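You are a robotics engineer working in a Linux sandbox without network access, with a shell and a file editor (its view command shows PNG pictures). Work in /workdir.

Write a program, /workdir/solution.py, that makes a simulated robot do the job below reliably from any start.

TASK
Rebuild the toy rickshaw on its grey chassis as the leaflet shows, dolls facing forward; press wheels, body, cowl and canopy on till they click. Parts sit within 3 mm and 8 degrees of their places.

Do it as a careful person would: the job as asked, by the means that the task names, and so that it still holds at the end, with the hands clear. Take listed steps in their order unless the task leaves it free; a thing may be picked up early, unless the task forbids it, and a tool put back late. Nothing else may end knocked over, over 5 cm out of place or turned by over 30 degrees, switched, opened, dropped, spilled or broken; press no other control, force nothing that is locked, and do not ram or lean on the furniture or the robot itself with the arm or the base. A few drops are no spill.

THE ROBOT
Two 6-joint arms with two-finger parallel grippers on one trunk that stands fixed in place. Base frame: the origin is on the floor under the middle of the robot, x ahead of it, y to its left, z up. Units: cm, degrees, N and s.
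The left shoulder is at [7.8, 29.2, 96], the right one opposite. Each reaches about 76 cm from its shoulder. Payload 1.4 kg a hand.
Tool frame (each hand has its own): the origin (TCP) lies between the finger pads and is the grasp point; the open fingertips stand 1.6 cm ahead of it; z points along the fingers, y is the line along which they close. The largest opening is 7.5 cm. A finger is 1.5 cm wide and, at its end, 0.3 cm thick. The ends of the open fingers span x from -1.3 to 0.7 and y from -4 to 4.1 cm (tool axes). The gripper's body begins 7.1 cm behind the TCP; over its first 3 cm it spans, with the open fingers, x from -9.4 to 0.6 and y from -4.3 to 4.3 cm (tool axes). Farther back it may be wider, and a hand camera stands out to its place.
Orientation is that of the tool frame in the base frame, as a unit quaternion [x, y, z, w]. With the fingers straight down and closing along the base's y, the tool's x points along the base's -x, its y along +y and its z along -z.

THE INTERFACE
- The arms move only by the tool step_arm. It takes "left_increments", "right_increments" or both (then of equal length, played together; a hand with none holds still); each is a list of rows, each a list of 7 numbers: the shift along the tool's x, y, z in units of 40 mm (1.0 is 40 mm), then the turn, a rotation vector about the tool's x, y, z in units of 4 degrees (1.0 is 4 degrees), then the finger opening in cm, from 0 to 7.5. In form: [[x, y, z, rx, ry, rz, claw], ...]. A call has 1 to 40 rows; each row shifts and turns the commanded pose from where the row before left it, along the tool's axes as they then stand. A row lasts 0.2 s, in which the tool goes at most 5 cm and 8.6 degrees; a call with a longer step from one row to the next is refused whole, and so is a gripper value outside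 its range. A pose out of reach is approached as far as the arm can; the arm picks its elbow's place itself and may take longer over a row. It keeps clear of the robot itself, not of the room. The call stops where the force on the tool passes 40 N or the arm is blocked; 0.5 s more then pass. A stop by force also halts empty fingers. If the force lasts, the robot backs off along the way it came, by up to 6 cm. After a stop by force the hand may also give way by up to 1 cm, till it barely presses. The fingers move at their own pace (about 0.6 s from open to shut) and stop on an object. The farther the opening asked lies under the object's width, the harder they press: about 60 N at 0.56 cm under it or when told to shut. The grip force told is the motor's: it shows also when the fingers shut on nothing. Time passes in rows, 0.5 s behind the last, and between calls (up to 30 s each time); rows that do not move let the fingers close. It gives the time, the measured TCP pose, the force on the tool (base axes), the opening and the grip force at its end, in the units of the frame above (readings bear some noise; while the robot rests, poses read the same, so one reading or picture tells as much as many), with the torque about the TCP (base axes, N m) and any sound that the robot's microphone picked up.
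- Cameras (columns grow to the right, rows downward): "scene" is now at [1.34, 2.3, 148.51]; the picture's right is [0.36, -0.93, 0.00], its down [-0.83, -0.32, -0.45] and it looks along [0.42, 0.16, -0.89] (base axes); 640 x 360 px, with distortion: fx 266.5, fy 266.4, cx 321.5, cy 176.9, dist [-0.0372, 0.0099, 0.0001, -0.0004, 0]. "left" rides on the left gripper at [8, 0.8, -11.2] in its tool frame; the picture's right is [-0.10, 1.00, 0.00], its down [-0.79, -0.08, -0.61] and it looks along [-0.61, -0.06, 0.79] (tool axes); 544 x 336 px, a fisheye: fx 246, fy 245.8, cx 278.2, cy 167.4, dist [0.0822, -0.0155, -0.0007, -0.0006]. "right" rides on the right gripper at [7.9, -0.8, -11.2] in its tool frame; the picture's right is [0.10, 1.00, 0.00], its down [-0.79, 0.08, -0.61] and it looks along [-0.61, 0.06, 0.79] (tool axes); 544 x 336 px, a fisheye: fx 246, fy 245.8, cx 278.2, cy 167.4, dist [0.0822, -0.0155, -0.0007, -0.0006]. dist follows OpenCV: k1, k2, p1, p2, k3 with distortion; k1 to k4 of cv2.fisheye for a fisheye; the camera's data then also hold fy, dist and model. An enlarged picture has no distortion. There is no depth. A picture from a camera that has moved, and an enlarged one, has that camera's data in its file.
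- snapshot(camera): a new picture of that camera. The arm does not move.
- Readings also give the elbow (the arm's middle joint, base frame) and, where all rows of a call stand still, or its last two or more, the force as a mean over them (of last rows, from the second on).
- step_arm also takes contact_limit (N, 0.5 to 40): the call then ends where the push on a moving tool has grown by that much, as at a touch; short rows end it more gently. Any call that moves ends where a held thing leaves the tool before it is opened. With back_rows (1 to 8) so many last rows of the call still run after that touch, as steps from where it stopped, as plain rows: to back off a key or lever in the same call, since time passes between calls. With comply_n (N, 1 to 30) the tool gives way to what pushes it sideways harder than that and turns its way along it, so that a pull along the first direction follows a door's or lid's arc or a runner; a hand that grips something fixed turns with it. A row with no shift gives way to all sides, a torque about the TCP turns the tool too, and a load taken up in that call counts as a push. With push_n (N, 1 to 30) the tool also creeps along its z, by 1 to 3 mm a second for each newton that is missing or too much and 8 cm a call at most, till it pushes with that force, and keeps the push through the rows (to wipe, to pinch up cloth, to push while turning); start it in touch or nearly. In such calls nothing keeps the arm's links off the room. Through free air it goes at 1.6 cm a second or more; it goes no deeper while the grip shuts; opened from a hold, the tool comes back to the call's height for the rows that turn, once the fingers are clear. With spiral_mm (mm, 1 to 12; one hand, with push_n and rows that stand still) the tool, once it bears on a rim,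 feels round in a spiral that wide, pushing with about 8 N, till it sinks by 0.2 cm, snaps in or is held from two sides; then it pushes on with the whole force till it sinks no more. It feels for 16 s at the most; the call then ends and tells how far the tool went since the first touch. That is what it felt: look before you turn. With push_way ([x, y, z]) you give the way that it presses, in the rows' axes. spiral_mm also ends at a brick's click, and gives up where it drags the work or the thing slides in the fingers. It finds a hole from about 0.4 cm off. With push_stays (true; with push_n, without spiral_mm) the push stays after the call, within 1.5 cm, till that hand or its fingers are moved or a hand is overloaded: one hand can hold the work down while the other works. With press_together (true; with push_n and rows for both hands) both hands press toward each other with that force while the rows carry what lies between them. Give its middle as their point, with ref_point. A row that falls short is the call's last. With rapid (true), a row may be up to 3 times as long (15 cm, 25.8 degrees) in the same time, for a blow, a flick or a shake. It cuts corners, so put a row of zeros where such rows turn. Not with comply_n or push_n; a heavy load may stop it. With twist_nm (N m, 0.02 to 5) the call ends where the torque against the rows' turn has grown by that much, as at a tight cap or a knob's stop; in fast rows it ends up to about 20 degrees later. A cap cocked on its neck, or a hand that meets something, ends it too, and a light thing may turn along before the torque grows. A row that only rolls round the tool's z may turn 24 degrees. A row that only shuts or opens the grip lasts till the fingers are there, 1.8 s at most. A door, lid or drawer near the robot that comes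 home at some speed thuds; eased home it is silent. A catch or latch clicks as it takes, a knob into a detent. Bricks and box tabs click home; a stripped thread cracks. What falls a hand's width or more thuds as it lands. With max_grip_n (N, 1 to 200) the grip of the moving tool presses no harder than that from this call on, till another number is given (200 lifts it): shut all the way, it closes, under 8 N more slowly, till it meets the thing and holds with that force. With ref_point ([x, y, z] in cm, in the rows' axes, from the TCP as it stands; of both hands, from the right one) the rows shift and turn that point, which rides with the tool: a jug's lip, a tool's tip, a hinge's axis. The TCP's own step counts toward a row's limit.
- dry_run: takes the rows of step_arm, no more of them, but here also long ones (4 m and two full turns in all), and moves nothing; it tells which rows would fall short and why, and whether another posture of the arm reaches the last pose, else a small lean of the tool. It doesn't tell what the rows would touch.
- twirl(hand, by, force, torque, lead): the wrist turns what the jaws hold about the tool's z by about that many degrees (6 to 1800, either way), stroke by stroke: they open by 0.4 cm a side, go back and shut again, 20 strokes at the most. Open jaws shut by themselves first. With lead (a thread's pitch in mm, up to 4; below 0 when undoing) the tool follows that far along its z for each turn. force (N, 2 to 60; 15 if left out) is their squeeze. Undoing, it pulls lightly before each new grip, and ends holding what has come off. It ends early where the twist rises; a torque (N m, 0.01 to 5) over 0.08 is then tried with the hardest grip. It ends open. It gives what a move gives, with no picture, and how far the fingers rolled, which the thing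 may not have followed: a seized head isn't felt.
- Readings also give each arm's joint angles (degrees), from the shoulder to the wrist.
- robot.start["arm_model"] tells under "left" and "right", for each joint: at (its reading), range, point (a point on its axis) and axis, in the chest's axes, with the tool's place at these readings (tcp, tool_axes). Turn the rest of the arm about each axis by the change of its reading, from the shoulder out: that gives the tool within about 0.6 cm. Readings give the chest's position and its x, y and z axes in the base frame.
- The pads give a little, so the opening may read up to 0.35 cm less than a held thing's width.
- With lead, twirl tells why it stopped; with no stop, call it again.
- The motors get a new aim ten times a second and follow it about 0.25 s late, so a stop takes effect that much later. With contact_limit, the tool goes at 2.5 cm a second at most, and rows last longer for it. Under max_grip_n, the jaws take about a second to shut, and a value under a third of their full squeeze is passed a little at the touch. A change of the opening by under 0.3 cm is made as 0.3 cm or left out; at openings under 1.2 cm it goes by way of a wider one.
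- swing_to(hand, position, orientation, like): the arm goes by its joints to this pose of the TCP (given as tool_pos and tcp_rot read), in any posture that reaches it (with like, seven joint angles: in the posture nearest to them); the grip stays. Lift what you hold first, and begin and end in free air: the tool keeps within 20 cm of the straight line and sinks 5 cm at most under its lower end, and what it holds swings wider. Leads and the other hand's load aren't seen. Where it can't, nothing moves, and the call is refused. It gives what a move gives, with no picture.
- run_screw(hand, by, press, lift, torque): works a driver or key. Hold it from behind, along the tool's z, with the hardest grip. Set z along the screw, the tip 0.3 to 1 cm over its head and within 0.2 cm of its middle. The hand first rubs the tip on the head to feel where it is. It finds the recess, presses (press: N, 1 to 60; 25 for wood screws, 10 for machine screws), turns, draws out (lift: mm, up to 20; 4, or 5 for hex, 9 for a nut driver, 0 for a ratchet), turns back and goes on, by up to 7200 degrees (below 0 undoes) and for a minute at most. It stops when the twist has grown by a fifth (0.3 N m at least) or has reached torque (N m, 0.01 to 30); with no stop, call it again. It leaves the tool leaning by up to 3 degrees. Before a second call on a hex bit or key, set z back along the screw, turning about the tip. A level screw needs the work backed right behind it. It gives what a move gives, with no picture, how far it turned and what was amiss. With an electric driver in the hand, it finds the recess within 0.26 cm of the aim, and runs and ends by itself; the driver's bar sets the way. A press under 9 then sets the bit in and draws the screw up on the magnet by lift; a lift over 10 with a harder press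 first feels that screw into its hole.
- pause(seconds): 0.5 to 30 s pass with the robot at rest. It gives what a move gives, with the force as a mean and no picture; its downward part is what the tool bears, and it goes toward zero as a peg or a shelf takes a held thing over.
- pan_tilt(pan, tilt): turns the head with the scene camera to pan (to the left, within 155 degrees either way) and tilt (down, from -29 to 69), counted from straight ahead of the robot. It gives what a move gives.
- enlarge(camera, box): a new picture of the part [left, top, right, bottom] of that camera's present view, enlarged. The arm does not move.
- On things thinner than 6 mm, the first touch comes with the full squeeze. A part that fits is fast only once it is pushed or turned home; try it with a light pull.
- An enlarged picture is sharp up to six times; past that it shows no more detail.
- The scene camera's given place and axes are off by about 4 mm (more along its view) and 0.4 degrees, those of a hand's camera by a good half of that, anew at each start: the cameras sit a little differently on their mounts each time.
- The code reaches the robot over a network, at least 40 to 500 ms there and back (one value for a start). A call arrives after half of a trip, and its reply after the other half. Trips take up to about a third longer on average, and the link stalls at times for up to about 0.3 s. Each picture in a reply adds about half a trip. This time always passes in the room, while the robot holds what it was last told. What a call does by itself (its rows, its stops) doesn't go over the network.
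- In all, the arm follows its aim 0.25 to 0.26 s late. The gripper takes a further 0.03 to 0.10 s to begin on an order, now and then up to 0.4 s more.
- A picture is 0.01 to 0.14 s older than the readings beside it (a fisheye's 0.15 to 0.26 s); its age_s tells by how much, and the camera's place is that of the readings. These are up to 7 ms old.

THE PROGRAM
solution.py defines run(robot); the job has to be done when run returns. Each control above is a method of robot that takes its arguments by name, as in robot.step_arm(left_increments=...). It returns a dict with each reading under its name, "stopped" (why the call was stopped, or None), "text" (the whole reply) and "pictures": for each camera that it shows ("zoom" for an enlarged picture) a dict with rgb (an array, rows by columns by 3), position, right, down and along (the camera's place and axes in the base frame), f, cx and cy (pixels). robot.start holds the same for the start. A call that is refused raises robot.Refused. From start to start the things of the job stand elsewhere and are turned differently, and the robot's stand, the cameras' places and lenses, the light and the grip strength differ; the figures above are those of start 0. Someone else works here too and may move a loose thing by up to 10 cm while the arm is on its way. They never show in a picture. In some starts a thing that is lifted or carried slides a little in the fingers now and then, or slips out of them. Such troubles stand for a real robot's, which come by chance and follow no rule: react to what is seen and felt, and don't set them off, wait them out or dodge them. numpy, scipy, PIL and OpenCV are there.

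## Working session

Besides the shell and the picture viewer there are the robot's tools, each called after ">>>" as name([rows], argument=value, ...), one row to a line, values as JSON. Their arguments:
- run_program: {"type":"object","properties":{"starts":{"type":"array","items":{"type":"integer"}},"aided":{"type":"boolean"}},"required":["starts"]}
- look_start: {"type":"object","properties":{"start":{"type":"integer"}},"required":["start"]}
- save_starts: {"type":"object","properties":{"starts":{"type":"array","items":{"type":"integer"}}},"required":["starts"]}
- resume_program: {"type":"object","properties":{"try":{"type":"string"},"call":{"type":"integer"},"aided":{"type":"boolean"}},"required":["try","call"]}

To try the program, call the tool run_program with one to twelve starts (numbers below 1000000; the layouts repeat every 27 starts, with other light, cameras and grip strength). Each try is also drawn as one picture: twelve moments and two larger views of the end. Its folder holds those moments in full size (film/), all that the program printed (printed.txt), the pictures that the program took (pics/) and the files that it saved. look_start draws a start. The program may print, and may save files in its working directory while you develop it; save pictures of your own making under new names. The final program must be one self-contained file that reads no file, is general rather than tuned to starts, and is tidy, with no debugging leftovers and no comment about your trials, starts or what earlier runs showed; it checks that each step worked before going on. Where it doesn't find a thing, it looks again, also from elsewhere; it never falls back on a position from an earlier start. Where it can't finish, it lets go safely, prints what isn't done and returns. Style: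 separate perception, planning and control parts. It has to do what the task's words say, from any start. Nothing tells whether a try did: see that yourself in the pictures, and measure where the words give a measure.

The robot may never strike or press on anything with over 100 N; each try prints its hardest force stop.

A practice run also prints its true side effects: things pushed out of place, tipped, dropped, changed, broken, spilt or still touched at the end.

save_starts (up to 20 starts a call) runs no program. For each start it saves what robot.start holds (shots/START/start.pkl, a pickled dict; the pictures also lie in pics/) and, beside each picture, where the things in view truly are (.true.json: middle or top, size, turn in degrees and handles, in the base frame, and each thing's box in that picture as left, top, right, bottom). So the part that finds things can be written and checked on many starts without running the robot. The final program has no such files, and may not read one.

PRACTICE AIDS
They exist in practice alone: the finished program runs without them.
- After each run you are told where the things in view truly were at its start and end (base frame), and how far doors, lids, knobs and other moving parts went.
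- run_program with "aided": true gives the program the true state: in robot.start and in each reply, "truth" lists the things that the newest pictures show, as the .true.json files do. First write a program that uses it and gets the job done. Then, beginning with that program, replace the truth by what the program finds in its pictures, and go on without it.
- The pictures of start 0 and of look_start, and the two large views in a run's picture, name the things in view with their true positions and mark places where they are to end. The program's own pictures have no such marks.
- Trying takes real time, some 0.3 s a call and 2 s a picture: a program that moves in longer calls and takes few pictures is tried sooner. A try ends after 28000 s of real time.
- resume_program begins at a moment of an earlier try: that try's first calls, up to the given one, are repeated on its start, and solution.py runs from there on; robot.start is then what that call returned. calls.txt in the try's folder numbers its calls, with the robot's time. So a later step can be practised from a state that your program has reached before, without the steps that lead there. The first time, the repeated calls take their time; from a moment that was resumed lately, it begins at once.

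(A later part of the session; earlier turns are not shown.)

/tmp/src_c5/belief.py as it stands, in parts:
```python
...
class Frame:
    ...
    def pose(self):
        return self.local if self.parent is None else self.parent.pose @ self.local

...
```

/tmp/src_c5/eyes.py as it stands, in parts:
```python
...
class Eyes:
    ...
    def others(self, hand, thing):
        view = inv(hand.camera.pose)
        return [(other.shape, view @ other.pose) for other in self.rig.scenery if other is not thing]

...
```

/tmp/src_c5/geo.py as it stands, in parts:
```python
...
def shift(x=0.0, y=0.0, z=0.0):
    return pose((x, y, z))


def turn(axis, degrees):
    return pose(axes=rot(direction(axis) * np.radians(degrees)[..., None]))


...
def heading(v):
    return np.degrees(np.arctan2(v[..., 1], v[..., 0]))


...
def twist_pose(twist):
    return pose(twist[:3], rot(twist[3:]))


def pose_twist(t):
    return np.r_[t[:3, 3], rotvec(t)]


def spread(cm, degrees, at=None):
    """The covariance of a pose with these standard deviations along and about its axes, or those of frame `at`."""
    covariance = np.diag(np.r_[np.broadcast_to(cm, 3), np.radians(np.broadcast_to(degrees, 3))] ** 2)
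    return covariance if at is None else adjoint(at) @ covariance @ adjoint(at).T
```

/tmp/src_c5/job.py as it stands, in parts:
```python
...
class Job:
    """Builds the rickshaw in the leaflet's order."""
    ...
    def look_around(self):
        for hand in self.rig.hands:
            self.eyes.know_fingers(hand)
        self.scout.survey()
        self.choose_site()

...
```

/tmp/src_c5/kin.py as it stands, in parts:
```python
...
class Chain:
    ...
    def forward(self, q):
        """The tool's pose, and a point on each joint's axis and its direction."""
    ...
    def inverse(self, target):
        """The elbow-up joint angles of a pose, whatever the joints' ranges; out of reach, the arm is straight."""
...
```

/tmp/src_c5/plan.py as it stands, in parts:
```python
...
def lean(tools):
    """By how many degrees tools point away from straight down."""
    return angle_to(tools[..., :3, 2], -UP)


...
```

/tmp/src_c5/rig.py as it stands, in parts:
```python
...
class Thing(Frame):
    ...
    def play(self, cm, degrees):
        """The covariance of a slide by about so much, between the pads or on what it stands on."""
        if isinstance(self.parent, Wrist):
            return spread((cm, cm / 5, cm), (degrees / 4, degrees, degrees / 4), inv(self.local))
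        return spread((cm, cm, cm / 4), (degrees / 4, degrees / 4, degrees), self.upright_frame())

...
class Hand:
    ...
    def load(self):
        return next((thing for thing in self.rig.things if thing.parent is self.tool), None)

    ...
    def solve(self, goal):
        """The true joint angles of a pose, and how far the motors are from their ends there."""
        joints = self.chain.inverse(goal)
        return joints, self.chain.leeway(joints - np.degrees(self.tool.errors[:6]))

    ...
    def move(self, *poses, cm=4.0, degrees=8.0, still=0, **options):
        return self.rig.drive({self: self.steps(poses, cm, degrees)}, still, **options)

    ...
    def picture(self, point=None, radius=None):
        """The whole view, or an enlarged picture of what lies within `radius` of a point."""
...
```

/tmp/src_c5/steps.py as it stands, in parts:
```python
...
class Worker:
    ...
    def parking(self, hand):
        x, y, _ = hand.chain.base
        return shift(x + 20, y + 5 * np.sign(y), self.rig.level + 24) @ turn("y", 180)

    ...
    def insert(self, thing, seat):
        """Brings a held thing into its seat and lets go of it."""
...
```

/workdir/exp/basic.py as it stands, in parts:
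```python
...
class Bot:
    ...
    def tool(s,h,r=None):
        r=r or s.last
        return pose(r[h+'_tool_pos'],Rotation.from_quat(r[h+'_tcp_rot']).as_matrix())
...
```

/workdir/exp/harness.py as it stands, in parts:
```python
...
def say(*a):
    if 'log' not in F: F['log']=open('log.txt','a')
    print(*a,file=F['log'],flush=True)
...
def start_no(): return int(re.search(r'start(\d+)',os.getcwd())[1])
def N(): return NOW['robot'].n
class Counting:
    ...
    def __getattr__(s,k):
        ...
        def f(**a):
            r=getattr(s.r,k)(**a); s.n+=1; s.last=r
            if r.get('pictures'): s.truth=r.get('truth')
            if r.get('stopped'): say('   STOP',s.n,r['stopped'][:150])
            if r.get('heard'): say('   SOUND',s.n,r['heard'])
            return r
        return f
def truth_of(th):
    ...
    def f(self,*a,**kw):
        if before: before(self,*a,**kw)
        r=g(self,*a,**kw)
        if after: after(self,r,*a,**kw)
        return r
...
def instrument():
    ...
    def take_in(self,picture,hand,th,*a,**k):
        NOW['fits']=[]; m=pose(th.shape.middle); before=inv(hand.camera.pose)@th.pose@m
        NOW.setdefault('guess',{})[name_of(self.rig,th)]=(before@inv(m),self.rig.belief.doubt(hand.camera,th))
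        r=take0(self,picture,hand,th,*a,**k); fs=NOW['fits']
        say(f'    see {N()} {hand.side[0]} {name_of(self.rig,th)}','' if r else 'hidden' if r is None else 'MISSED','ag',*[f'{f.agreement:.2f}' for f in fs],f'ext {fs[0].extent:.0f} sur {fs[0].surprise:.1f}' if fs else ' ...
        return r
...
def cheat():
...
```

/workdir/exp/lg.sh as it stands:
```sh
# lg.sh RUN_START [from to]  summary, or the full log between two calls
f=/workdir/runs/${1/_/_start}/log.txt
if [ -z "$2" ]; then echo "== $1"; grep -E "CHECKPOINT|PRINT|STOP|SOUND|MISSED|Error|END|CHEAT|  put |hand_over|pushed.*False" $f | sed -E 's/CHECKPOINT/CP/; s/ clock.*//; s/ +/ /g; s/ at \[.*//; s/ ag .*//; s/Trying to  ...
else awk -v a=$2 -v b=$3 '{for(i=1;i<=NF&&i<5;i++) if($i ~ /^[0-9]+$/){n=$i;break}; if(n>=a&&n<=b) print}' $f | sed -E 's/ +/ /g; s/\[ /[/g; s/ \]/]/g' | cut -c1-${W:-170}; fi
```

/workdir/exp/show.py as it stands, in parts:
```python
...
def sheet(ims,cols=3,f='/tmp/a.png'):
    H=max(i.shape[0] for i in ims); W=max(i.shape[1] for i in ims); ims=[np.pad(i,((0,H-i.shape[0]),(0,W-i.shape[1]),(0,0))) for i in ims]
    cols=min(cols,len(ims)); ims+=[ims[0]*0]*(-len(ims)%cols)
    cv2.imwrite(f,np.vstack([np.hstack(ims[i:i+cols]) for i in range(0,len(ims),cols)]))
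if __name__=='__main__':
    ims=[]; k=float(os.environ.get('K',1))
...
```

View /tmp/a.png

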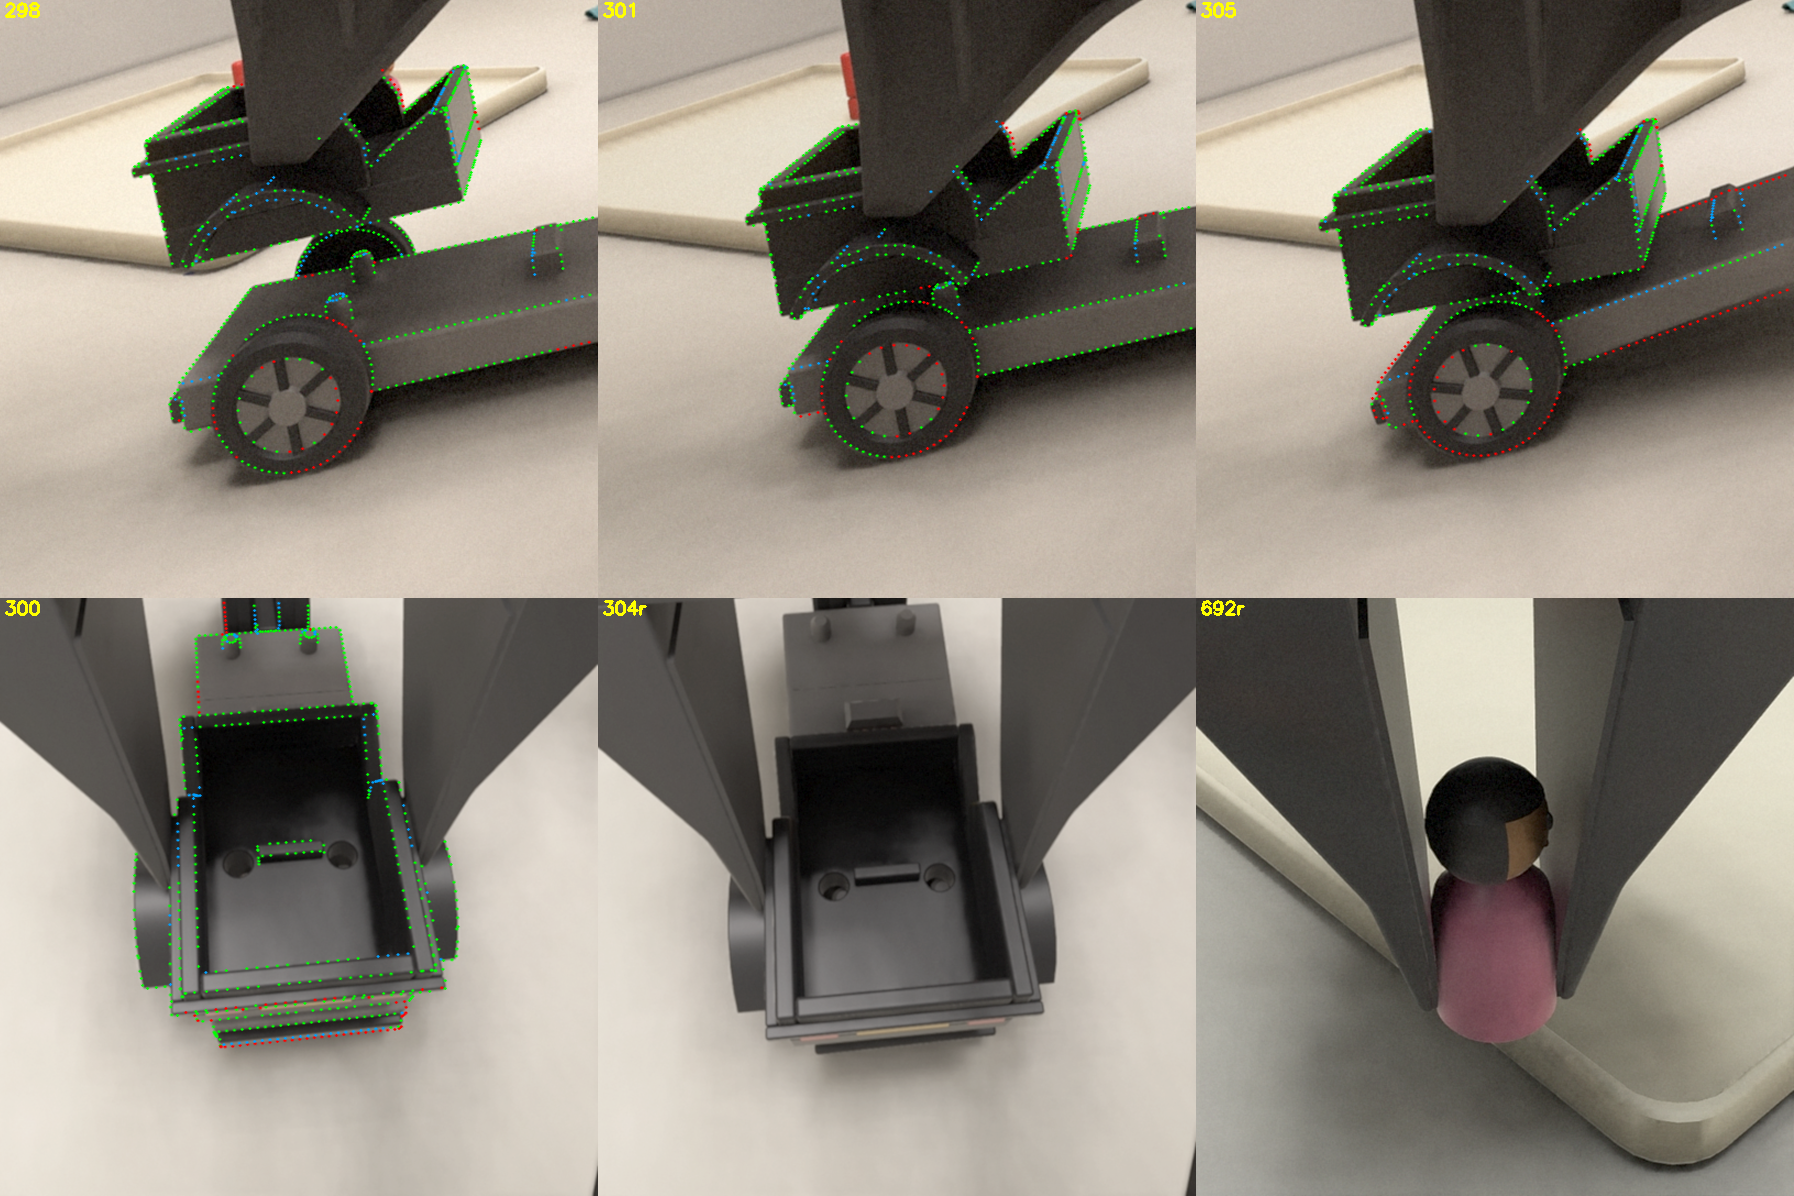

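```bash
cd /workdir && bash exp/lg.sh 017_7 0 9; bash exp/lg.sh 017_7 580 590; bash exp/lg.sh 017_13 474 510 | grep -v "see.*bench"; K=1.1 C=3 python exp/show.py 017_7 4 6 582 584 017_13 488 489
```

```text
CHECKPOINT look_around call 0 clock 0.0 cpu 0
 see 1 l tool_left ag 0.90 ext 22 sur 1.8 [-0.07 -0.13 0.39 0.03 -0.07 0.07]
 see 2 r tool_right ag 0.88 ext 22 sur 1.1 [0.1 0.03 0.07 -0.04 -0.18 -0.04]
CHECKPOINT mount_wheel_1 call 2 clock 0.0 cpu 1
 take 2 chassis right w 5.0 at [6. 0. 0.13] z [0. 0. -1.] x [-1. 0. 0.] 
 see 4 r chassis ag 0.27 0.72 0.46 0.76 ext 43 sur 2.1 [0.8 -0.8 -0.14 -1.4 1.28 5.82]
 see 6 r chassis ag 0.67 0.71 0.73 0.74 ext 43 sur 5.1 [0.38 0.25 0.33 -0.14 -0.4 -0.06]
PRINT 8 Trying to mount wheel 1: the chassis was not gripped as planned
CHECKPOINT mount_wheel_1 call 8 clock 10.6 cpu 2
 take 8 chassis right w 5.0 at [6.38 0. 0.46] z [0.45 0. -0.89] x [-0.89 0. -0.45] 
 see 580 r chassis ag 0.79 0.81 0.81 0.81 ext 53 sur 1.1 [-0.03 -0.03 -0.02 -0.03 0.23 -0.21]
 see 580 r bench ag 0.78 0.91 ext 5 sur 1.5 [0.1 0.01 -0.06 0.19 0.04 0.49]
 see 580 r seat hidden ag 1.00 ext 1 sur 0.7 [-0. -0. 0. 0. -0. 0.]
 SEATED 580 bench seen [0.04 0.02 0.03 0.23 -0.9 0.59] truth ([36.4, 8.3, 79.1], -66.0, 0) ([38.7, 3.2, 76.0], -66.0, 0) rel [2.4 -0.03 2.08]
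CHECKPOINT mount_the_handlebar call 580 clock 683.4 cpu 56
 take 580 handlebar right w 3.4 at [0. 0. 1.] z [0. 0. -1.] x [-1. 0. 0.] 
 see 582 r handlebar ag 0.85 0.84 0.84 0.86 ext 11 sur 1.3 [0.14 0.24 0.42 -0.17 -0.54 0.45]
 see 584 r handlebar ag 0.08 0.42 0.80 0.35 ext 10 sur 0.3 [-1.16 0.68 -0.08 -0.14 0.38 0.77]
 grip 587 right 0 -> 0.0 44.3 [0.2 0.7 0.4]
 grip 588 right 4.4 -> 4.46 0.0 [-0.2 0.8 -0.6]
PRINT 589 Trying to mount the handlebar: the handlebar was not gripped as planned
CHECKPOINT mount_the_handlebar call 589 clock 709.1 cpu 57
 take 589 handlebar right w 3.4 at [0.21 0. 1.05] z [0.45 0. -0.89] x [-0.89 0. -0.45] 
 view 475 right True [26.78 -11.2 82.62]
 see 476 r chassis ag 0.80 0.79 0.79 0.76 ext 95 sur 2.2 [0.2 -0.09 0.03 0.25 -0.26 -0.66]
 see 476 r seat ag 0.95 ext 9 sur 0.9 [-0.03 -0. 0.01 0.08 0.06 -0.06]
 see 478 l chassis ag 0.29 0.83 0.84 0.85 ext 58 sur 2.0 [0.51 -0.67 0.46 -0.16 -0.05 0.25]
 see 479 r chassis ag 0.84 0.87 0.87 0.88 ext 48 sur 1.8 [-0.04 0.12 0.01 -0.01 -0.08 -0.25]
 see 481 l chassis ag 0.91 ext 61 sur 3.5 [0.04 -0.35 0.01 -0.26 0.11 -0.49]
 see 482 r chassis ag 0.91 ext 43 sur 0.9 [-0.02 0.02 0. 0.04 -0.01 -0.07]
 see 487 l chassis ag 0.93 ext 63 sur 1.2 [0.03 -0.11 0.03 -0.11 -0.02 -0.12]
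 see 488 r chassis ag 0.88 ext 48 sur 0.7 [-0.01 0.02 0. 0. 0.03 0.05]
 STOP 492 stopped in row 2 (left hand): the force on the tool changed by as much as was asked; the commanded pose now lies on the row's line, as far along as th
 see 493 l chassis ag 0.86 ext 64 sur 2.2 [0.01 -0.21 0. -0.17 0.01 -0.29]
 see 494 r chassis ag 0.85 0.81 0.81 0.79 ext 48 sur 0.8 [0. 0.03 0.02 0.03 0.02 0.02]
 STOP 495 stopped in row 2 (left hand): the force on the tool changed by as much as was asked; the commanded pose now lies on the row's line, as far along as th
 see 496 l chassis ag 0.89 ext 69 sur 0.5 [0.01 0. 0.01 0.03 -0.02 -0.03]
 see 497 r chassis ag 0.87 ext 47 sur 0.6 [0.02 0.02 0.02 0.09 -0.2 -0.06]
 STOP 498 stopped in row 2 (left hand): the force on the tool changed by as much as was asked; the commanded pose now lies on the row's line, as far along as th
 push 498 bench off [-0.02 0.18 2.32 0.13 -0.1 0.43]
 499 [-0.03 0.16 2.27 0.03 -0.04 0.01] F [-0.54 -0.18 2.89]
 500 [0. 0.2 2.24 0.12 0. -0.01] F [-2.09 -1.63 5.88]
 501 [0.04 0.15 2.2 0.16 -0.13 -0.07] F [-3.27 -1.91 14.66]
 502 [0.09 0.15 2.34 0.09 -0.27 -0.11] F [-0.01 -0.14 -0.3]
 pushed 502 False
 see 504 l chassis ag 0.89 ext 60 sur 2.1 [0.13 -0.2 0.07 -0.04 -0.06 -0.64]
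 see 505 r chassis ag 0.84 0.80 0.80 0.80 ext 47 sur 1.1 [0.03 0.05 0. 0.11 -0.08 -0.03]
 see 507 l chassis ag 0.87 ext 60 sur 1.7 [0.04 -0.12 0.02 -0.07 -0.04 -0.11]
 see 508 r chassis ag 0.79 0.83 0.87 0.84 ext 45 sur 0.2 [-0. 0. 0. 0.01 -0.02 -0.02]Traceback (most recent call last):
  File "/workdir/exp/show.py", line 43, in <module>
    raw=a.endswith('r'); n=int(a.rstrip('r')); p=picture(run,n)
                                                 ~~~~~~~^^^^^^^
  File "/workdir/exp/show.py", line 15, in picture
    f=fs[calls.index(n)-len(calls)] if n else f'{run}/pics/000_{cam}.png'; d=json.load(open(f[:-4]+'.json')); d['rgb']=cv2.imread(f)[...,::-1].copy(); return Picture(d)
         ~~~~~~~~~~~^^^
ValueError: 489 is not in list
```

View /tmp/a.png

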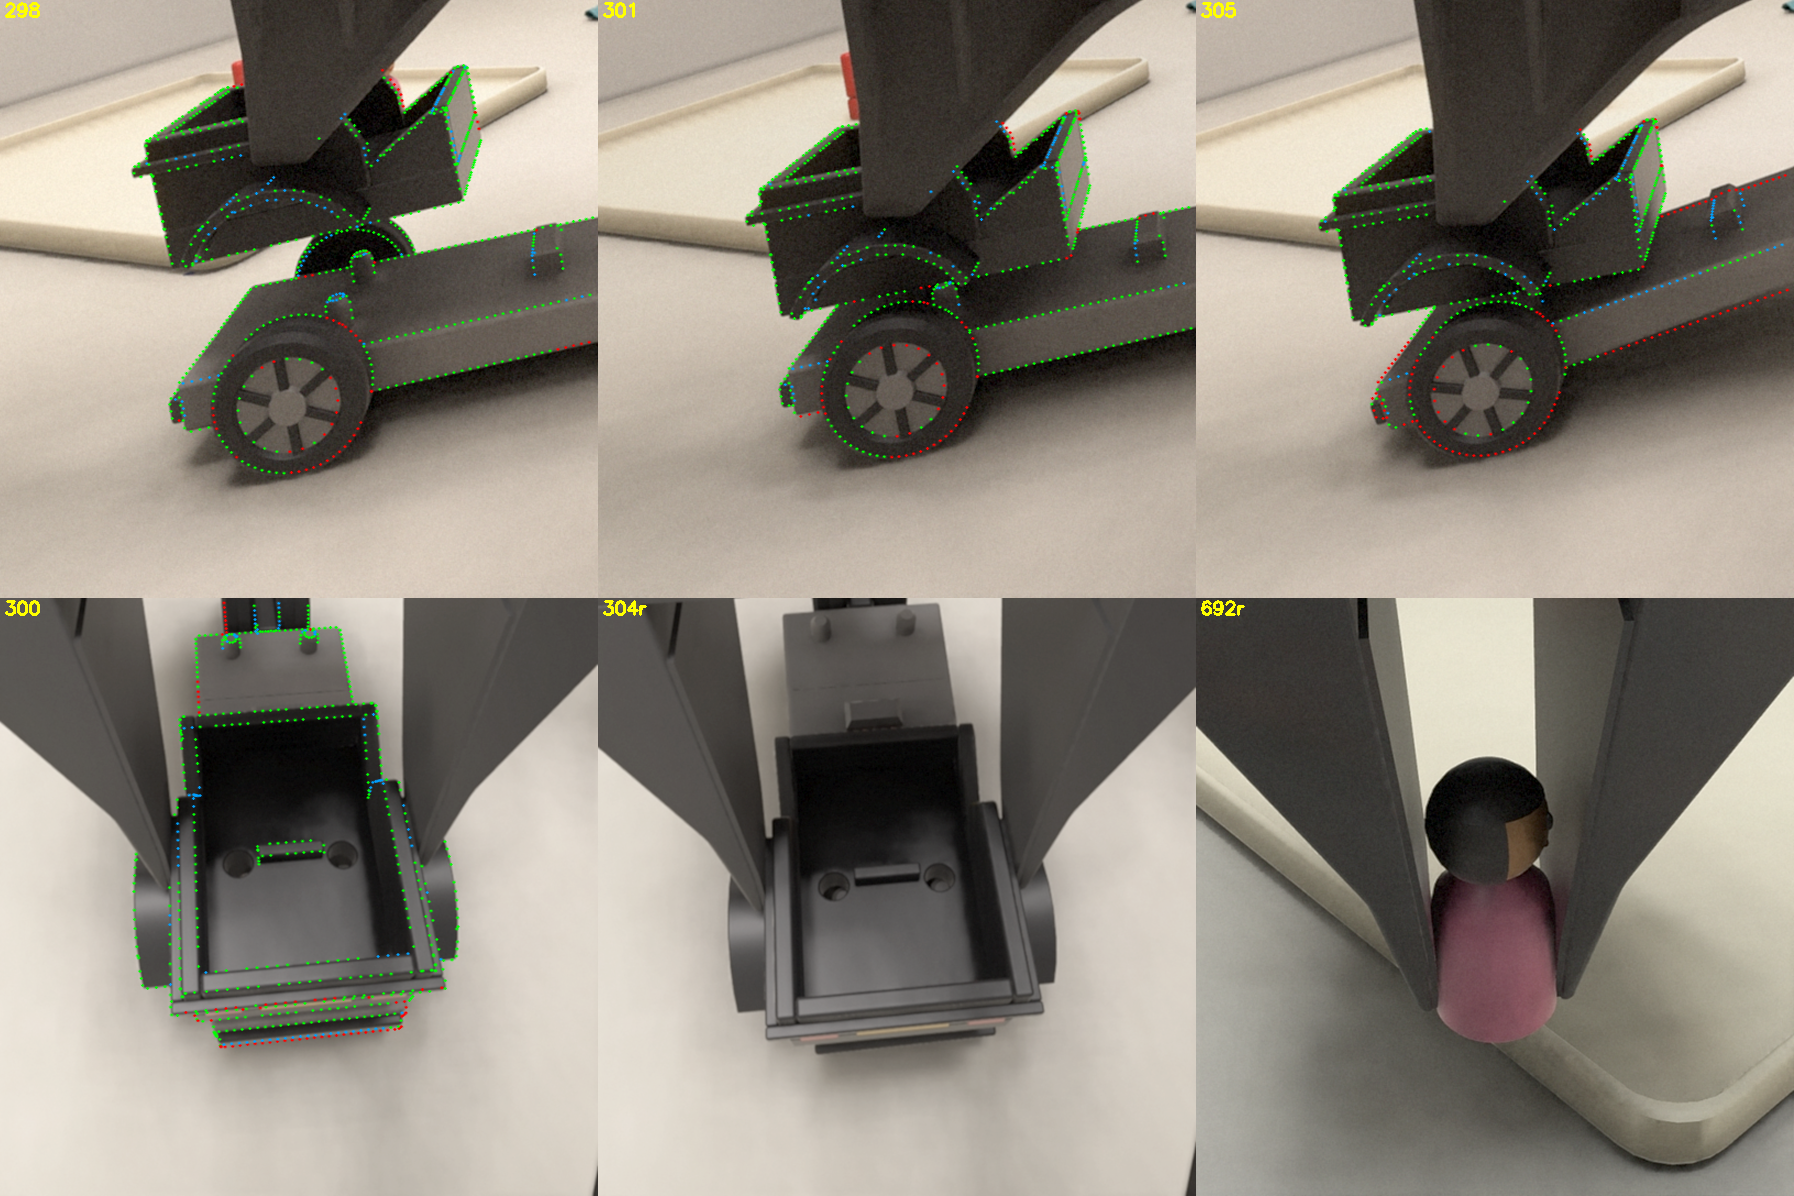

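```bash
cd /workdir && python - <<'E'
import re
s=open('exp/harness.py').read()
s=s.replace("""            if r.get('pictures'): s.truth=r.get('truth')
""","""            if r.get('pictures'): s.truth=r.get('truth')
            with open('raw.pkl','ab') as g: pickle.dump((s.n,k,a,{x:v for x,v in r.items() if x not in('pictures','truth','arm_model')}),g)
            if 'out of reach' in r.get('text',''): say('   SHORT',s.n,r['text'][r['text'].index('out of reach'):][:200].split('\\n')[0])
""")
open('exp/harness.py','w').write(s)
E
cat > exp/t_play.py <<'E'
from harness import *
def main(robot):
    import cv2; cv2.setNumThreads(1)
    instrument(); cheat(); job=NOW['job']=Job(Counting(robot)); job.merged=[]; job.look_around(); rig=job.rig; W=job.worker; ch=job.chassis
    rnd=np.random.default_rng(start_no()); out=[]
    for h in rig.hands:
        cands=[shift(*ch.middle)@shift(z=5)@turn('z',a)@turn('y',180+b) for a in (heading(ch.pose[:3,0])+np.array([0,180])) for b in(0,-15,15,-30,30)]
        home=max(cands,key=lambda t:min(h.solve(t)[1],25)-lean(t)/10); W.go(h,home,still=2)
        for k in range(50):
            pic=h.picture(ch.middle,8); job.eyes.take_in(pic,h,ch); f=Fit(pic,ch.shape,inv(h.camera.pose)@ch.pose,spread(.06,.6,pose(ch.shape.middle)),job.eyes.others(h,ch))
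            out.append(dict(side=h.side,n=N(),read=h.tool.read,joints=h.tool.joints,cam=pic.pose,fit=f.pose,info=f.information,ag=f.agreement))
            if k%10==9: h.move(home@twist_pose(rnd.normal(size=6)*[3,3,0,.03,.03,.1])@shift(z=-3)); h.move(home,cm=3,still=2)
            else: h.move(home@twist_pose(rnd.normal(size=6)*np.array([.25,.25,.25,.01,.01,.012])*rnd.choice([.3,1])),cm=1,still=2)
        W.go(h,W.parking(h))
    pickle.dump((out,[h.chain for h in rig.hands]),open('play.pkl','wb'))
E
cat > solution.py <<'E'
import sys; sys.path.insert(0,'/workdir/exp')
import t_play
def run(robot): t_play.main(robot)
E
```

```text
(no output)
```

>>> run_program(starts=[13,7,4,9], aided=true)

```text
start 13: the program ran to its end; ended at 183 s after 216 calls; force stops 0; side effects: none; picture: runs/020_start13/film.png
truly, at the start (base frame, cm): rickshaw chassis middle [42.0, 6.2, 75.0], turned -96.0 degrees; rear bench middle [53.5, 32.8, 76.4], turned -87.0 degrees; passenger doll middle [53.9, 24.8, 76.4], turned -87.0 degrees; driver seat middle [41.9, -10.2, 76.0], turned -89.0 degrees; driver doll middle [59.8, -21.1, 76.0], turned 38.0 degrees; handlebar middle [44.9, -16.3, 75.7], turned 158.0 degrees; toy suitcase middle [42.1, -31.4, 75.2], turned -89.0 degrees; rickshaw wheel middle [43.0, 43.8, 74.9], turned -87.0 degrees; rickshaw wheel middle [43.3, 36.8, 74.9], turned -87.0 degrees; rickshaw wheel middle [43.6, 29.8, 74.9], turned -87.0 degrees; rickshaw wheel middle [43.9, 22.8, 74.9], turned -87.0 degrees; rear body middle [53.1, 42.4, 76.0], turned -87.0 degrees; front cowl middle [52.2, -11.4, 75.7], turned -89.0 degrees; rickshaw canopy middle [53.2, -30.0, 77.5], turned 4.0 degrees; white parts tray middle [47.2, -21.3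, 74.8], turned -89.0 degrees; cream parts tray middle [49.3, 33.6, 74.7], turned -87.0 degrees
truly, at the end (base frame, cm): rickshaw chassis middle [42.0, 6.2, 75.0], turned -96.0 degrees; rear bench middle [53.5, 32.8, 76.4], turned -87.0 degrees; passenger doll middle [53.9, 24.8, 76.4], turned -87.0 degrees; driver seat middle [41.9, -10.2, 76.0], turned -89.0 degrees; driver doll middle [59.8, -21.1, 76.0], turned 38.0 degrees; handlebar middle [44.9, -16.3, 75.7], turned 158.0 degrees; toy suitcase middle [42.1, -31.4, 75.2], turned -89.0 degrees; rickshaw wheel middle [43.0, 43.8, 74.9], turned -87.0 degrees; rickshaw wheel middle [43.3, 36.8, 74.9], turned -87.0 degrees; rickshaw wheel middle [43.6, 29.8, 74.9], turned -87.0 degrees; rickshaw wheel middle [43.9, 22.8, 74.9], turned -87.0 degrees; rear body middle [53.1, 42.4, 76.0], turned -87.0 degrees; front cowl middle [52.2, -11.4, 75.7], turned -89.0 degrees; rickshaw canopy middle [53.2, -30.0, 77.5], turned 4.0 degrees; cream parts tray middle [49.3, 33.6, 74.7], turned -87.0 degrees; white parts tray middle [47.2, -21.3, 74.8], turned -89.0 degrees

start 7: the program ran to its end; ended at 215 s after 216 calls; force stops 0; side effects: none; picture: runs/020_start7/film.png
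truly, at the start (base frame, cm): rickshaw chassis middle [39.2, 6.1, 75.0], turned 8.0 degrees; rear bench middle [55.3, 34.5, 76.4], turned -94.0 degrees; passenger doll middle [54.8, 26.5, 76.4], turned -94.0 degrees; driver seat middle [44.4, -10.3, 76.0], turned -93.0 degrees; driver doll middle [39.1, -23.0, 76.4], turned -106.0 degrees; handlebar middle [43.7, -35.7, 75.7], turned -55.0 degrees; toy suitcase middle [41.9, -28.2, 75.2], turned 96.0 degrees; rickshaw wheel middle [46.0, 46.6, 74.9], turned -94.0 degrees; rickshaw wheel middle [45.6, 39.7, 74.9], turned -94.0 degrees; rickshaw wheel middle [45.1, 32.7, 74.9], turned -94.0 degrees; rickshaw wheel middle [44.7, 25.7, 74.9], turned -94.0 degrees; rear body middle [55.9, 44.1, 76.0], turned -94.0 degrees; front cowl middle [54.5, -12.2, 75.7], turned -93.0 degrees; rickshaw canopy middle [52.9, -23.8, 77.6], turned 58.0 degrees; white parts tray middle [48.9, -21.7, 74.8], turned -93.0 degrees; cream parts tray middle [51.2, 35.8, 74.7], turned -94.0 degrees
truly, at the end (base frame, cm): rickshaw chassis middle [39.2, 6.1, 75.0], turned 8.0 degrees; rear bench middle [55.3, 34.5, 76.4], turned -94.0 degrees; passenger doll middle [54.8, 26.5, 76.4], turned -94.0 degrees; driver seat middle [44.4, -10.3, 76.0], turned -93.0 degrees; driver doll middle [39.1, -23.0, 76.4], turned -106.0 degrees; handlebar middle [43.7, -35.7, 75.7], turned -55.0 degrees; toy suitcase middle [41.9, -28.2, 75.2], turned 96.0 degrees; rickshaw wheel middle [46.0, 46.6, 74.9], turned -94.0 degrees; rickshaw wheel middle [45.6, 39.7, 74.9], turned -94.0 degrees; rickshaw wheel middle [45.1, 32.7, 74.9], turned -94.0 degrees; rickshaw wheel middle [44.7, 25.7, 74.9], turned -94.0 degrees; rear body middle [55.9, 44.1,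 76.0], turned -94.0 degrees; front cowl middle [54.5, -12.2, 75.7], turned -93.0 degrees; rickshaw canopy middle [52.9, -23.8, 77.6], turned 58.0 degrees; cream parts tray middle [51.2, 35.8, 74.7], turned -94.0 degrees; white parts tray middle [48.9, -21.7, 74.8], turned -93.0 degrees

start 4: the program crashed; ended at 87 s after 110 calls; force stops 0; side effects: none; picture: runs/020_start4/film.png
truly, at the start (base frame, cm): rickshaw chassis middle [50.2, 14.2, 75.0], turned 122.0 degrees; rear bench middle [50.6, 46.3, 76.4], turned -80.0 degrees; passenger doll middle [51.9, 38.4, 76.4], turned -80.0 degrees; driver seat middle [37.7, -0.4, 76.0], turned -90.0 degrees; driver doll middle [57.6, -12.6, 76.0], turned 25.0 degrees; handlebar middle [40.1, -23.0, 75.7], turned 132.0 degrees; toy suitcase middle [36.5, -9.4, 75.2], turned -23.0 degrees; rickshaw wheel middle [38.8, 55.9, 74.9], turned -80.0 degrees; rickshaw wheel middle [40.0, 49.0, 74.9], turned -80.0 degrees; rickshaw wheel middle [41.2, 42.1, 74.9], turned -80.0 degrees; rickshaw wheel middle [42.3, 35.2, 74.9], turned -80.0 degrees; rear body middle [49.0, 55.8, 76.0], turned -80.0 degrees; front cowl middle [47.9, -1.7, 75.7], turned -90.0 degrees; rickshaw canopy middle [48.5, -15.0, 77.6], turned 81.0 degrees; cream parts tray middle [46.3, 46.6, 74.7], turned -80.0 degrees; white parts tray middle [42.9, -11.5, 74.8], turned -90.0 degrees
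truly, at the end (base frame, cm): rickshaw chassis middle [50.2, 14.2, 75.0], turned 122.0 degrees; rear bench middle [50.6, 46.3, 76.4], turned -80.0 degrees; passenger doll middle [51.9, 38.4, 76.4], turned -80.0 degrees; driver seat middle [37.7, -0.4, 76.0], turned -90.0 degrees; driver doll middle [57.6, -12.6, 76.0], turned 25.0 degrees; handlebar middle [40.1, -23.0, 75.7], turned 132.0 degrees; toy suitcase middle [36.5, -9.4, 75.2], turned -23.0 degrees; rickshaw wheel middle [38.8, 55.9, 74.9], turned -80.0 degrees; rickshaw wheel middle [40.0, 49.0, 74.9], turned -80.0 degrees; rickshaw wheel middle [41.2, 42.1, 74.9], turned -80.0 degrees; rickshaw wheel middle [42.3, 35.2, 74.9], turned -80.0 degrees; rear body middle [49.0, 55.8, 76.0], turned -80.0 degrees; front cowl middle [47.9, -1.7, 75.7], turned -90.0 degrees; rickshaw canopy middle [48.5, -15.0, 77.6], turned 81.0 degrees; cream parts tray middle [46.3, 46.6, 74.7], turned -80.0 degrees; white parts tray middle [42.9, -11.5, 74.8], turned -90.0 degrees
Traceback (most recent call last):
  File "solution.py", line 3, in run
    def run(robot): t_play.main(robot)
                    ~~~~~~~~~~~^^^^^^^
  File "/workdir/exp/t_play.py", line 8, in main
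    home=max(cands,key=lambda t:min(h.solve(t)[1],25)-lean(t)/10); W.go(h,home,still=2)
                                                                   ~~~~^^^^^^^^^^^^^^^^
  File "/workdir/src/steps.py", line 43, in go
    raise Trouble(f"the {hand.side} hand has no free way")
rig.Trouble: the right hand has no free way

start 9: the program crashed; ended at 88 s after 110 calls; force stops 0; side effects: none; picture: runs/020_start9/film.png
truly, at the start (base frame, cm): rickshaw chassis middle [50.5, 13.5, 75.0], turned 5.0 degrees; rear bench middle [53.2, 35.1, 76.4], turned -102.0 degrees; passenger doll middle [51.5, 27.3, 76.4], turned -102.0 degrees; driver seat middle [43.2, -8.4, 76.0], turned -91.0 degrees; driver doll middle [42.2, -17.6, 76.4], turned 46.0 degrees; handlebar middle [40.0, -33.0, 75.7], turned 109.0 degrees; toy suitcase middle [44.3, -26.9, 75.2], turned -46.0 degrees; rickshaw wheel middle [45.9, 48.5, 74.9], turned -102.0 degrees; rickshaw wheel middle [44.4, 41.7, 74.9], turned -102.0 degrees; rickshaw wheel middle [42.9, 34.8, 74.9], turned -102.0 degrees; rickshaw wheel middle [41.4, 28.0, 74.9], turned -102.0 degrees; rear body middle [55.3, 44.5, 76.0], turned -102.0 degrees; front cowl middle [53.4, -9.9, 75.7], turned -91.0 degrees; rickshaw canopy middle [53.6, -35.3, 77.5], turned -107.0 degrees; white parts tray middle [48.2, -19.7, 74.8], turned -91.0 degrees; cream parts tray middle [49.3, 37.0, 74.7], turned -102.0 degrees
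truly, at the end (base frame, cm): rickshaw chassis middle [50.5, 13.5, 75.0], turned 5.0 degrees; rear bench middle [53.2, 35.1, 76.4], turned -102.0 degrees; passenger doll middle [51.5, 27.3, 76.4], turned -102.0 degrees; driver seat middle [43.2, -8.4, 76.0], turned -91.0 degrees; driver doll middle [42.2, -17.6, 76.4], turned 46.0 degrees; handlebar middle [40.0, -33.0, 75.7], turned 109.0 degrees; toy suitcase middle [44.3, -26.9, 75.2], turned -46.0 degrees; rickshaw wheel middle [45.9, 48.5, 74.9], turned -102.0 degrees; rickshaw wheel middle [44.4, 41.7, 74.9], turned -102.0 degrees; rickshaw wheel middle [42.9, 34.8, 74.9], turned -102.0 degrees; rickshaw wheel middle [41.4, 28.0, 74.9], turned -102.0 degrees; rear body middle [55.3, 44.5, 76.0], turned -102.0 degrees; front cowl middle [53.4, -9.9, 75.7], turned -91.0 degrees; rickshaw canopy middle [53.6, -35.3, 77.5], turned -107.0 degrees; white parts tray middle [48.2, -19.7, 74.8], turned -91.0 degrees; cream parts tray middle [49.3, 37.0, 74.7], turned -102.0 degrees
Traceback (most recent call last):
  File "solution.py", line 3, in run
    def run(robot): t_play.main(robot)
                    ~~~~~~~~~~~^^^^^^^
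  File "/workdir/exp/t_play.py", line 8, in main
    home=max(cands,key=lambda t:min(h.solve(t)[1],25)-lean(t)/10); W.go(h,home,still=2)
                                                                   ~~~~^^^^^^^^^^^^^^^^
  File "/workdir/src/steps.py", line 43, in go
    raise Trouble(f"the {hand.side} hand has no free way")
rig.Trouble: the right hand has no free way
```

```bash
cd /workdir && cat > exp/a_play.py <<'E'
import sys; sys.path.insert(0,'/workdir/exp')
from show import *
from scipy.optimize import least_squares
def raws(run):
    R=[]
    with open(run+'/raw.pkl','rb') as f:
        while True:
            try: R.append(pickle.load(f))
            except EOFError: return R
def errors(run):
    D,chains=pickle.load(open(run+'/play.pkl','rb')); out={}
    for side,ch in zip(('left','right'),chains):
        M=[d for d in D if d['side']==side]; q=np.array([d['joints'] for d in M]); C0=inv(M[0]['read'])@M[0]['cam']; F=np.array([d['fit'] for d in M]); 
        reads=np.array([d['read'] for d in M]); qq=ch.inverse(reads); cams=np.array([inv(d['read'])@d['cam'] for d in M])
        X=reads@cams@F; X0=X[len(X)//2]; e=[]
        for k,d in enumerate(M):
            t,pts,ax=ch.forward(qq[k]); r=pose_twist(inv(X0)@X[k]); R0=X0[:3,:3]
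            J=-np.hstack([np.cross(ax,X0[:3,3]-pts)@R0,ax@R0]).T
            W=np.linalg.inv(np.linalg.inv(d['info']+np.eye(6))+spread(.008,.1)); e.append(np.degrees(np.linalg.solve(J.T@W@J+np.eye(6)/np.radians(.25)**2,J.T@W@r)))
        out[side]=qq,np.array(e),q,np.array([d['ag'] for d in M])
    return out
if __name__=='__main__':
  ims=[]
  for s in(13,7):
    for side,(qq,e,q,ag) in errors(f'/workdir/runs/020_start{s}').items():
        print(s,side,'sd',e.std(0),'ag',ag.mean().round(2))
        for j in(0,3,4,5):
            im=np.full((230,480,3),255,np.uint8)
            for y,col in((qq[:,j]-np.median(qq[:,j]),(200,0,0)),(e[:,j]-e[:,j].mean(),(0,0,220))):
                P=np.c_[10+np.arange(len(y))*9.3,115-y*110]; cv2.polylines(im,[P.astype(np.int32)],0,col,1,cv2.LINE_AA)
                for p in P: cv2.circle(im,tuple(p.astype(int).tolist()),2,col,-1)
            for k in range(10,50,10): cv2.line(im,(int(10+k*9.3),0),(int(10+k*9.3),230),(200,200,200))
            cv2.putText(im,f'{s} {side} j{j+1}',(4,14),0,.5,(0,0,0)); ims.append(im)
  sheet(ims,4)
E
python exp/a_play.py && echo ok
```

```text
13 left sd [0.09 0.05 0.02 0.03 0.04 0.02] ag 0.86
13 right sd [0.1  0.03 0.02 0.03 0.03 0.02] ag 0.87
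7 left sd [0.09 0.03 0.02 0.03 0.05 0.06] ag 0.8
7 right sd [0.23 0.21 0.19 0.18 0.19 0.12] ag 0.69
ok
```

View /tmp/a.png

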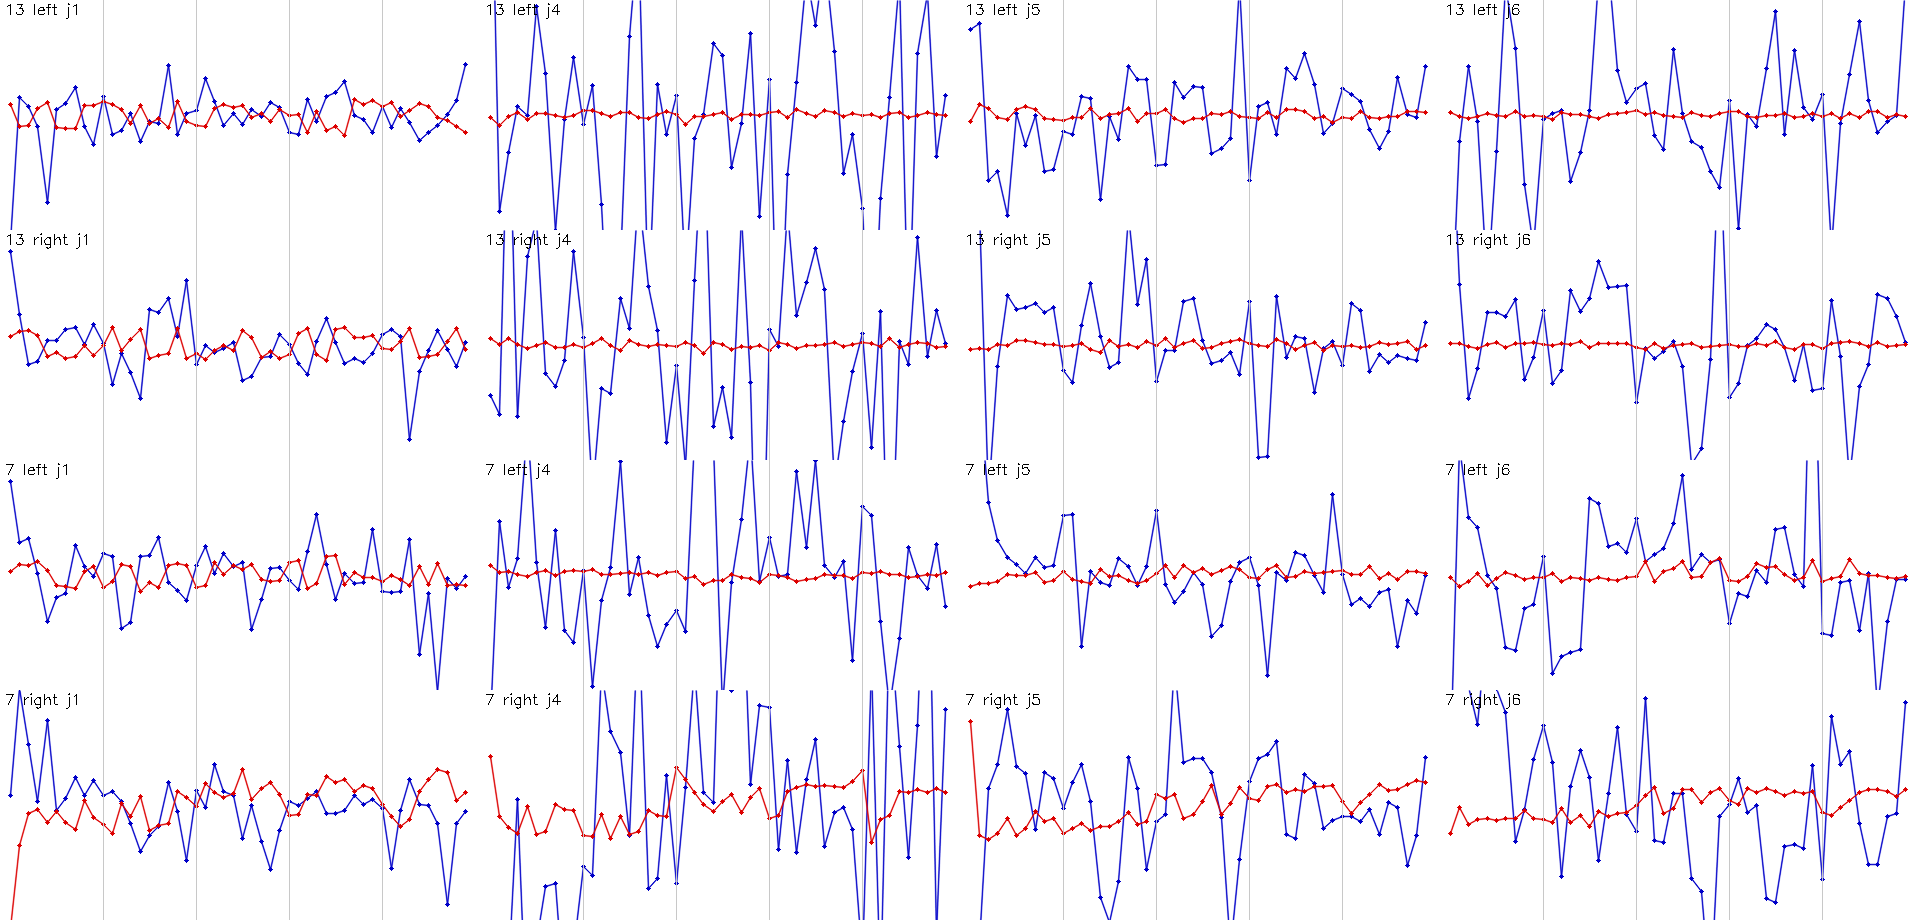

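```bash
cd /workdir && cat > exp/a_play2.py <<'E'
from a_play import *
ims=[]
for s,side in((13,'left'),(13,'right'),(7,'left')):
    qq,e,q,ag=errors(f'/workdir/runs/020_start{s}')[side]; y=e[:,0]-(np.percentile(e[:,0],90)+np.percentile(e[:,0],10))/2; dq=np.diff(qq[:,0]); small=np.arange(49)%10!=9
    best=min(((np.std((y[1:]-np.clip(k*y[:-1]-g*dq,-b,b))[small]),b,k,g) for b in np.arange(.05,.2,.01) for k in(0,.25,.5,.75,1) for g in(.3,.5,.7,1,1.3)))
    print(s,side,'sd',y.std().round(3),'best',np.round(best,3),'pure',np.std((y[1:]-np.clip(y[:-1]-dq,-.12,.12))[small]).round(3),'after big',y[1:][~small], 'joint reading quantum',np.unique(np.round(q[:,0],3))[:4])
    im=np.full((400,600,3),255,np.uint8); cv2.line(im,(300,0),(300,400),(200,)*3); cv2.line(im,(0,200),(600,200),(200,)*3)
    for a,b,sm in zip(y[:-1]-dq,y[1:],small): cv2.circle(im,(int(300+a*500),int(200-b*1000)),3,(0,0,200) if sm else (200,0,0),-1)
    ims.append(im)
sheet(ims,3)
E
cd exp && python a_play2.py
```

```text
13 left sd 0.095 best [0.03 0.12 0.75 0.7 ] pure 0.036 after big [ 0.12 -0.1   0.    0.08] joint reading quantum [38.2 38.5 39.  39.1]
13 right sd 0.101 best [0.03 0.13 0.75 0.7 ] pure 0.034 after big [-0.02 -0.09 -0.1  -0.05] joint reading quantum [43.7 44.  44.1 44.2]
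7 left sd 0.092 best [0.03 0.1  0.75 0.7 ] pure 0.04 after big [-0.11 -0.12  0.11 -0.06] joint reading quantum [29.5 29.9 30.1 30.2]
```

View /tmp/a.png

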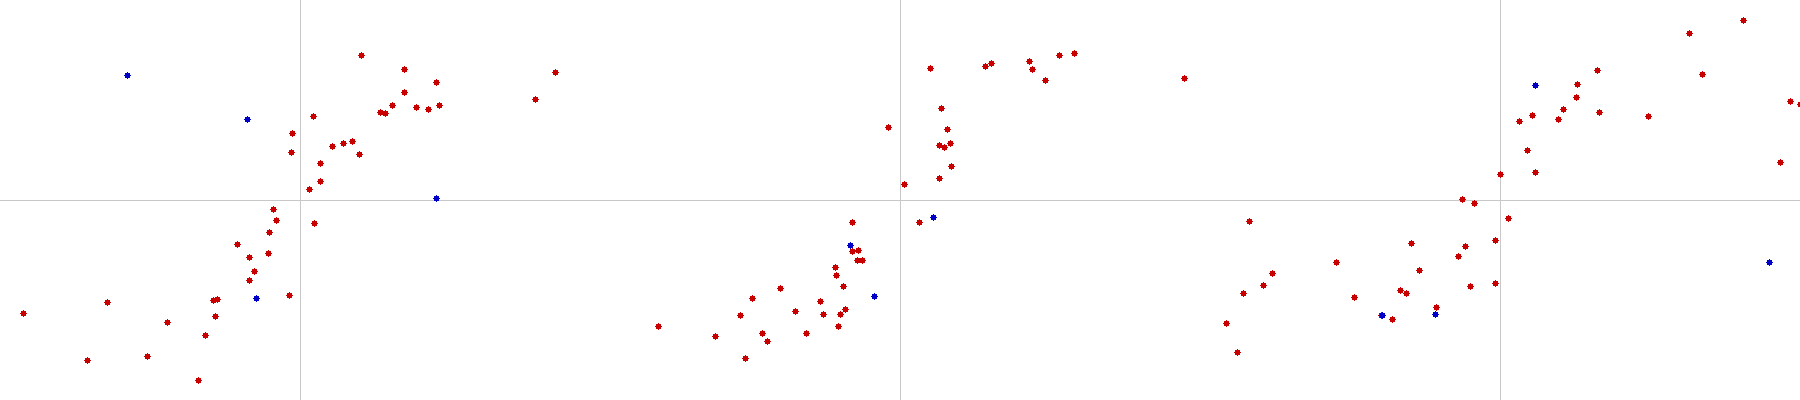

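```bash
cd /workdir && K=1.1 C=3 python exp/show.py 017_7 4 6 582 584 020_7 113r 153r && echo ok
```

```text
ok
```

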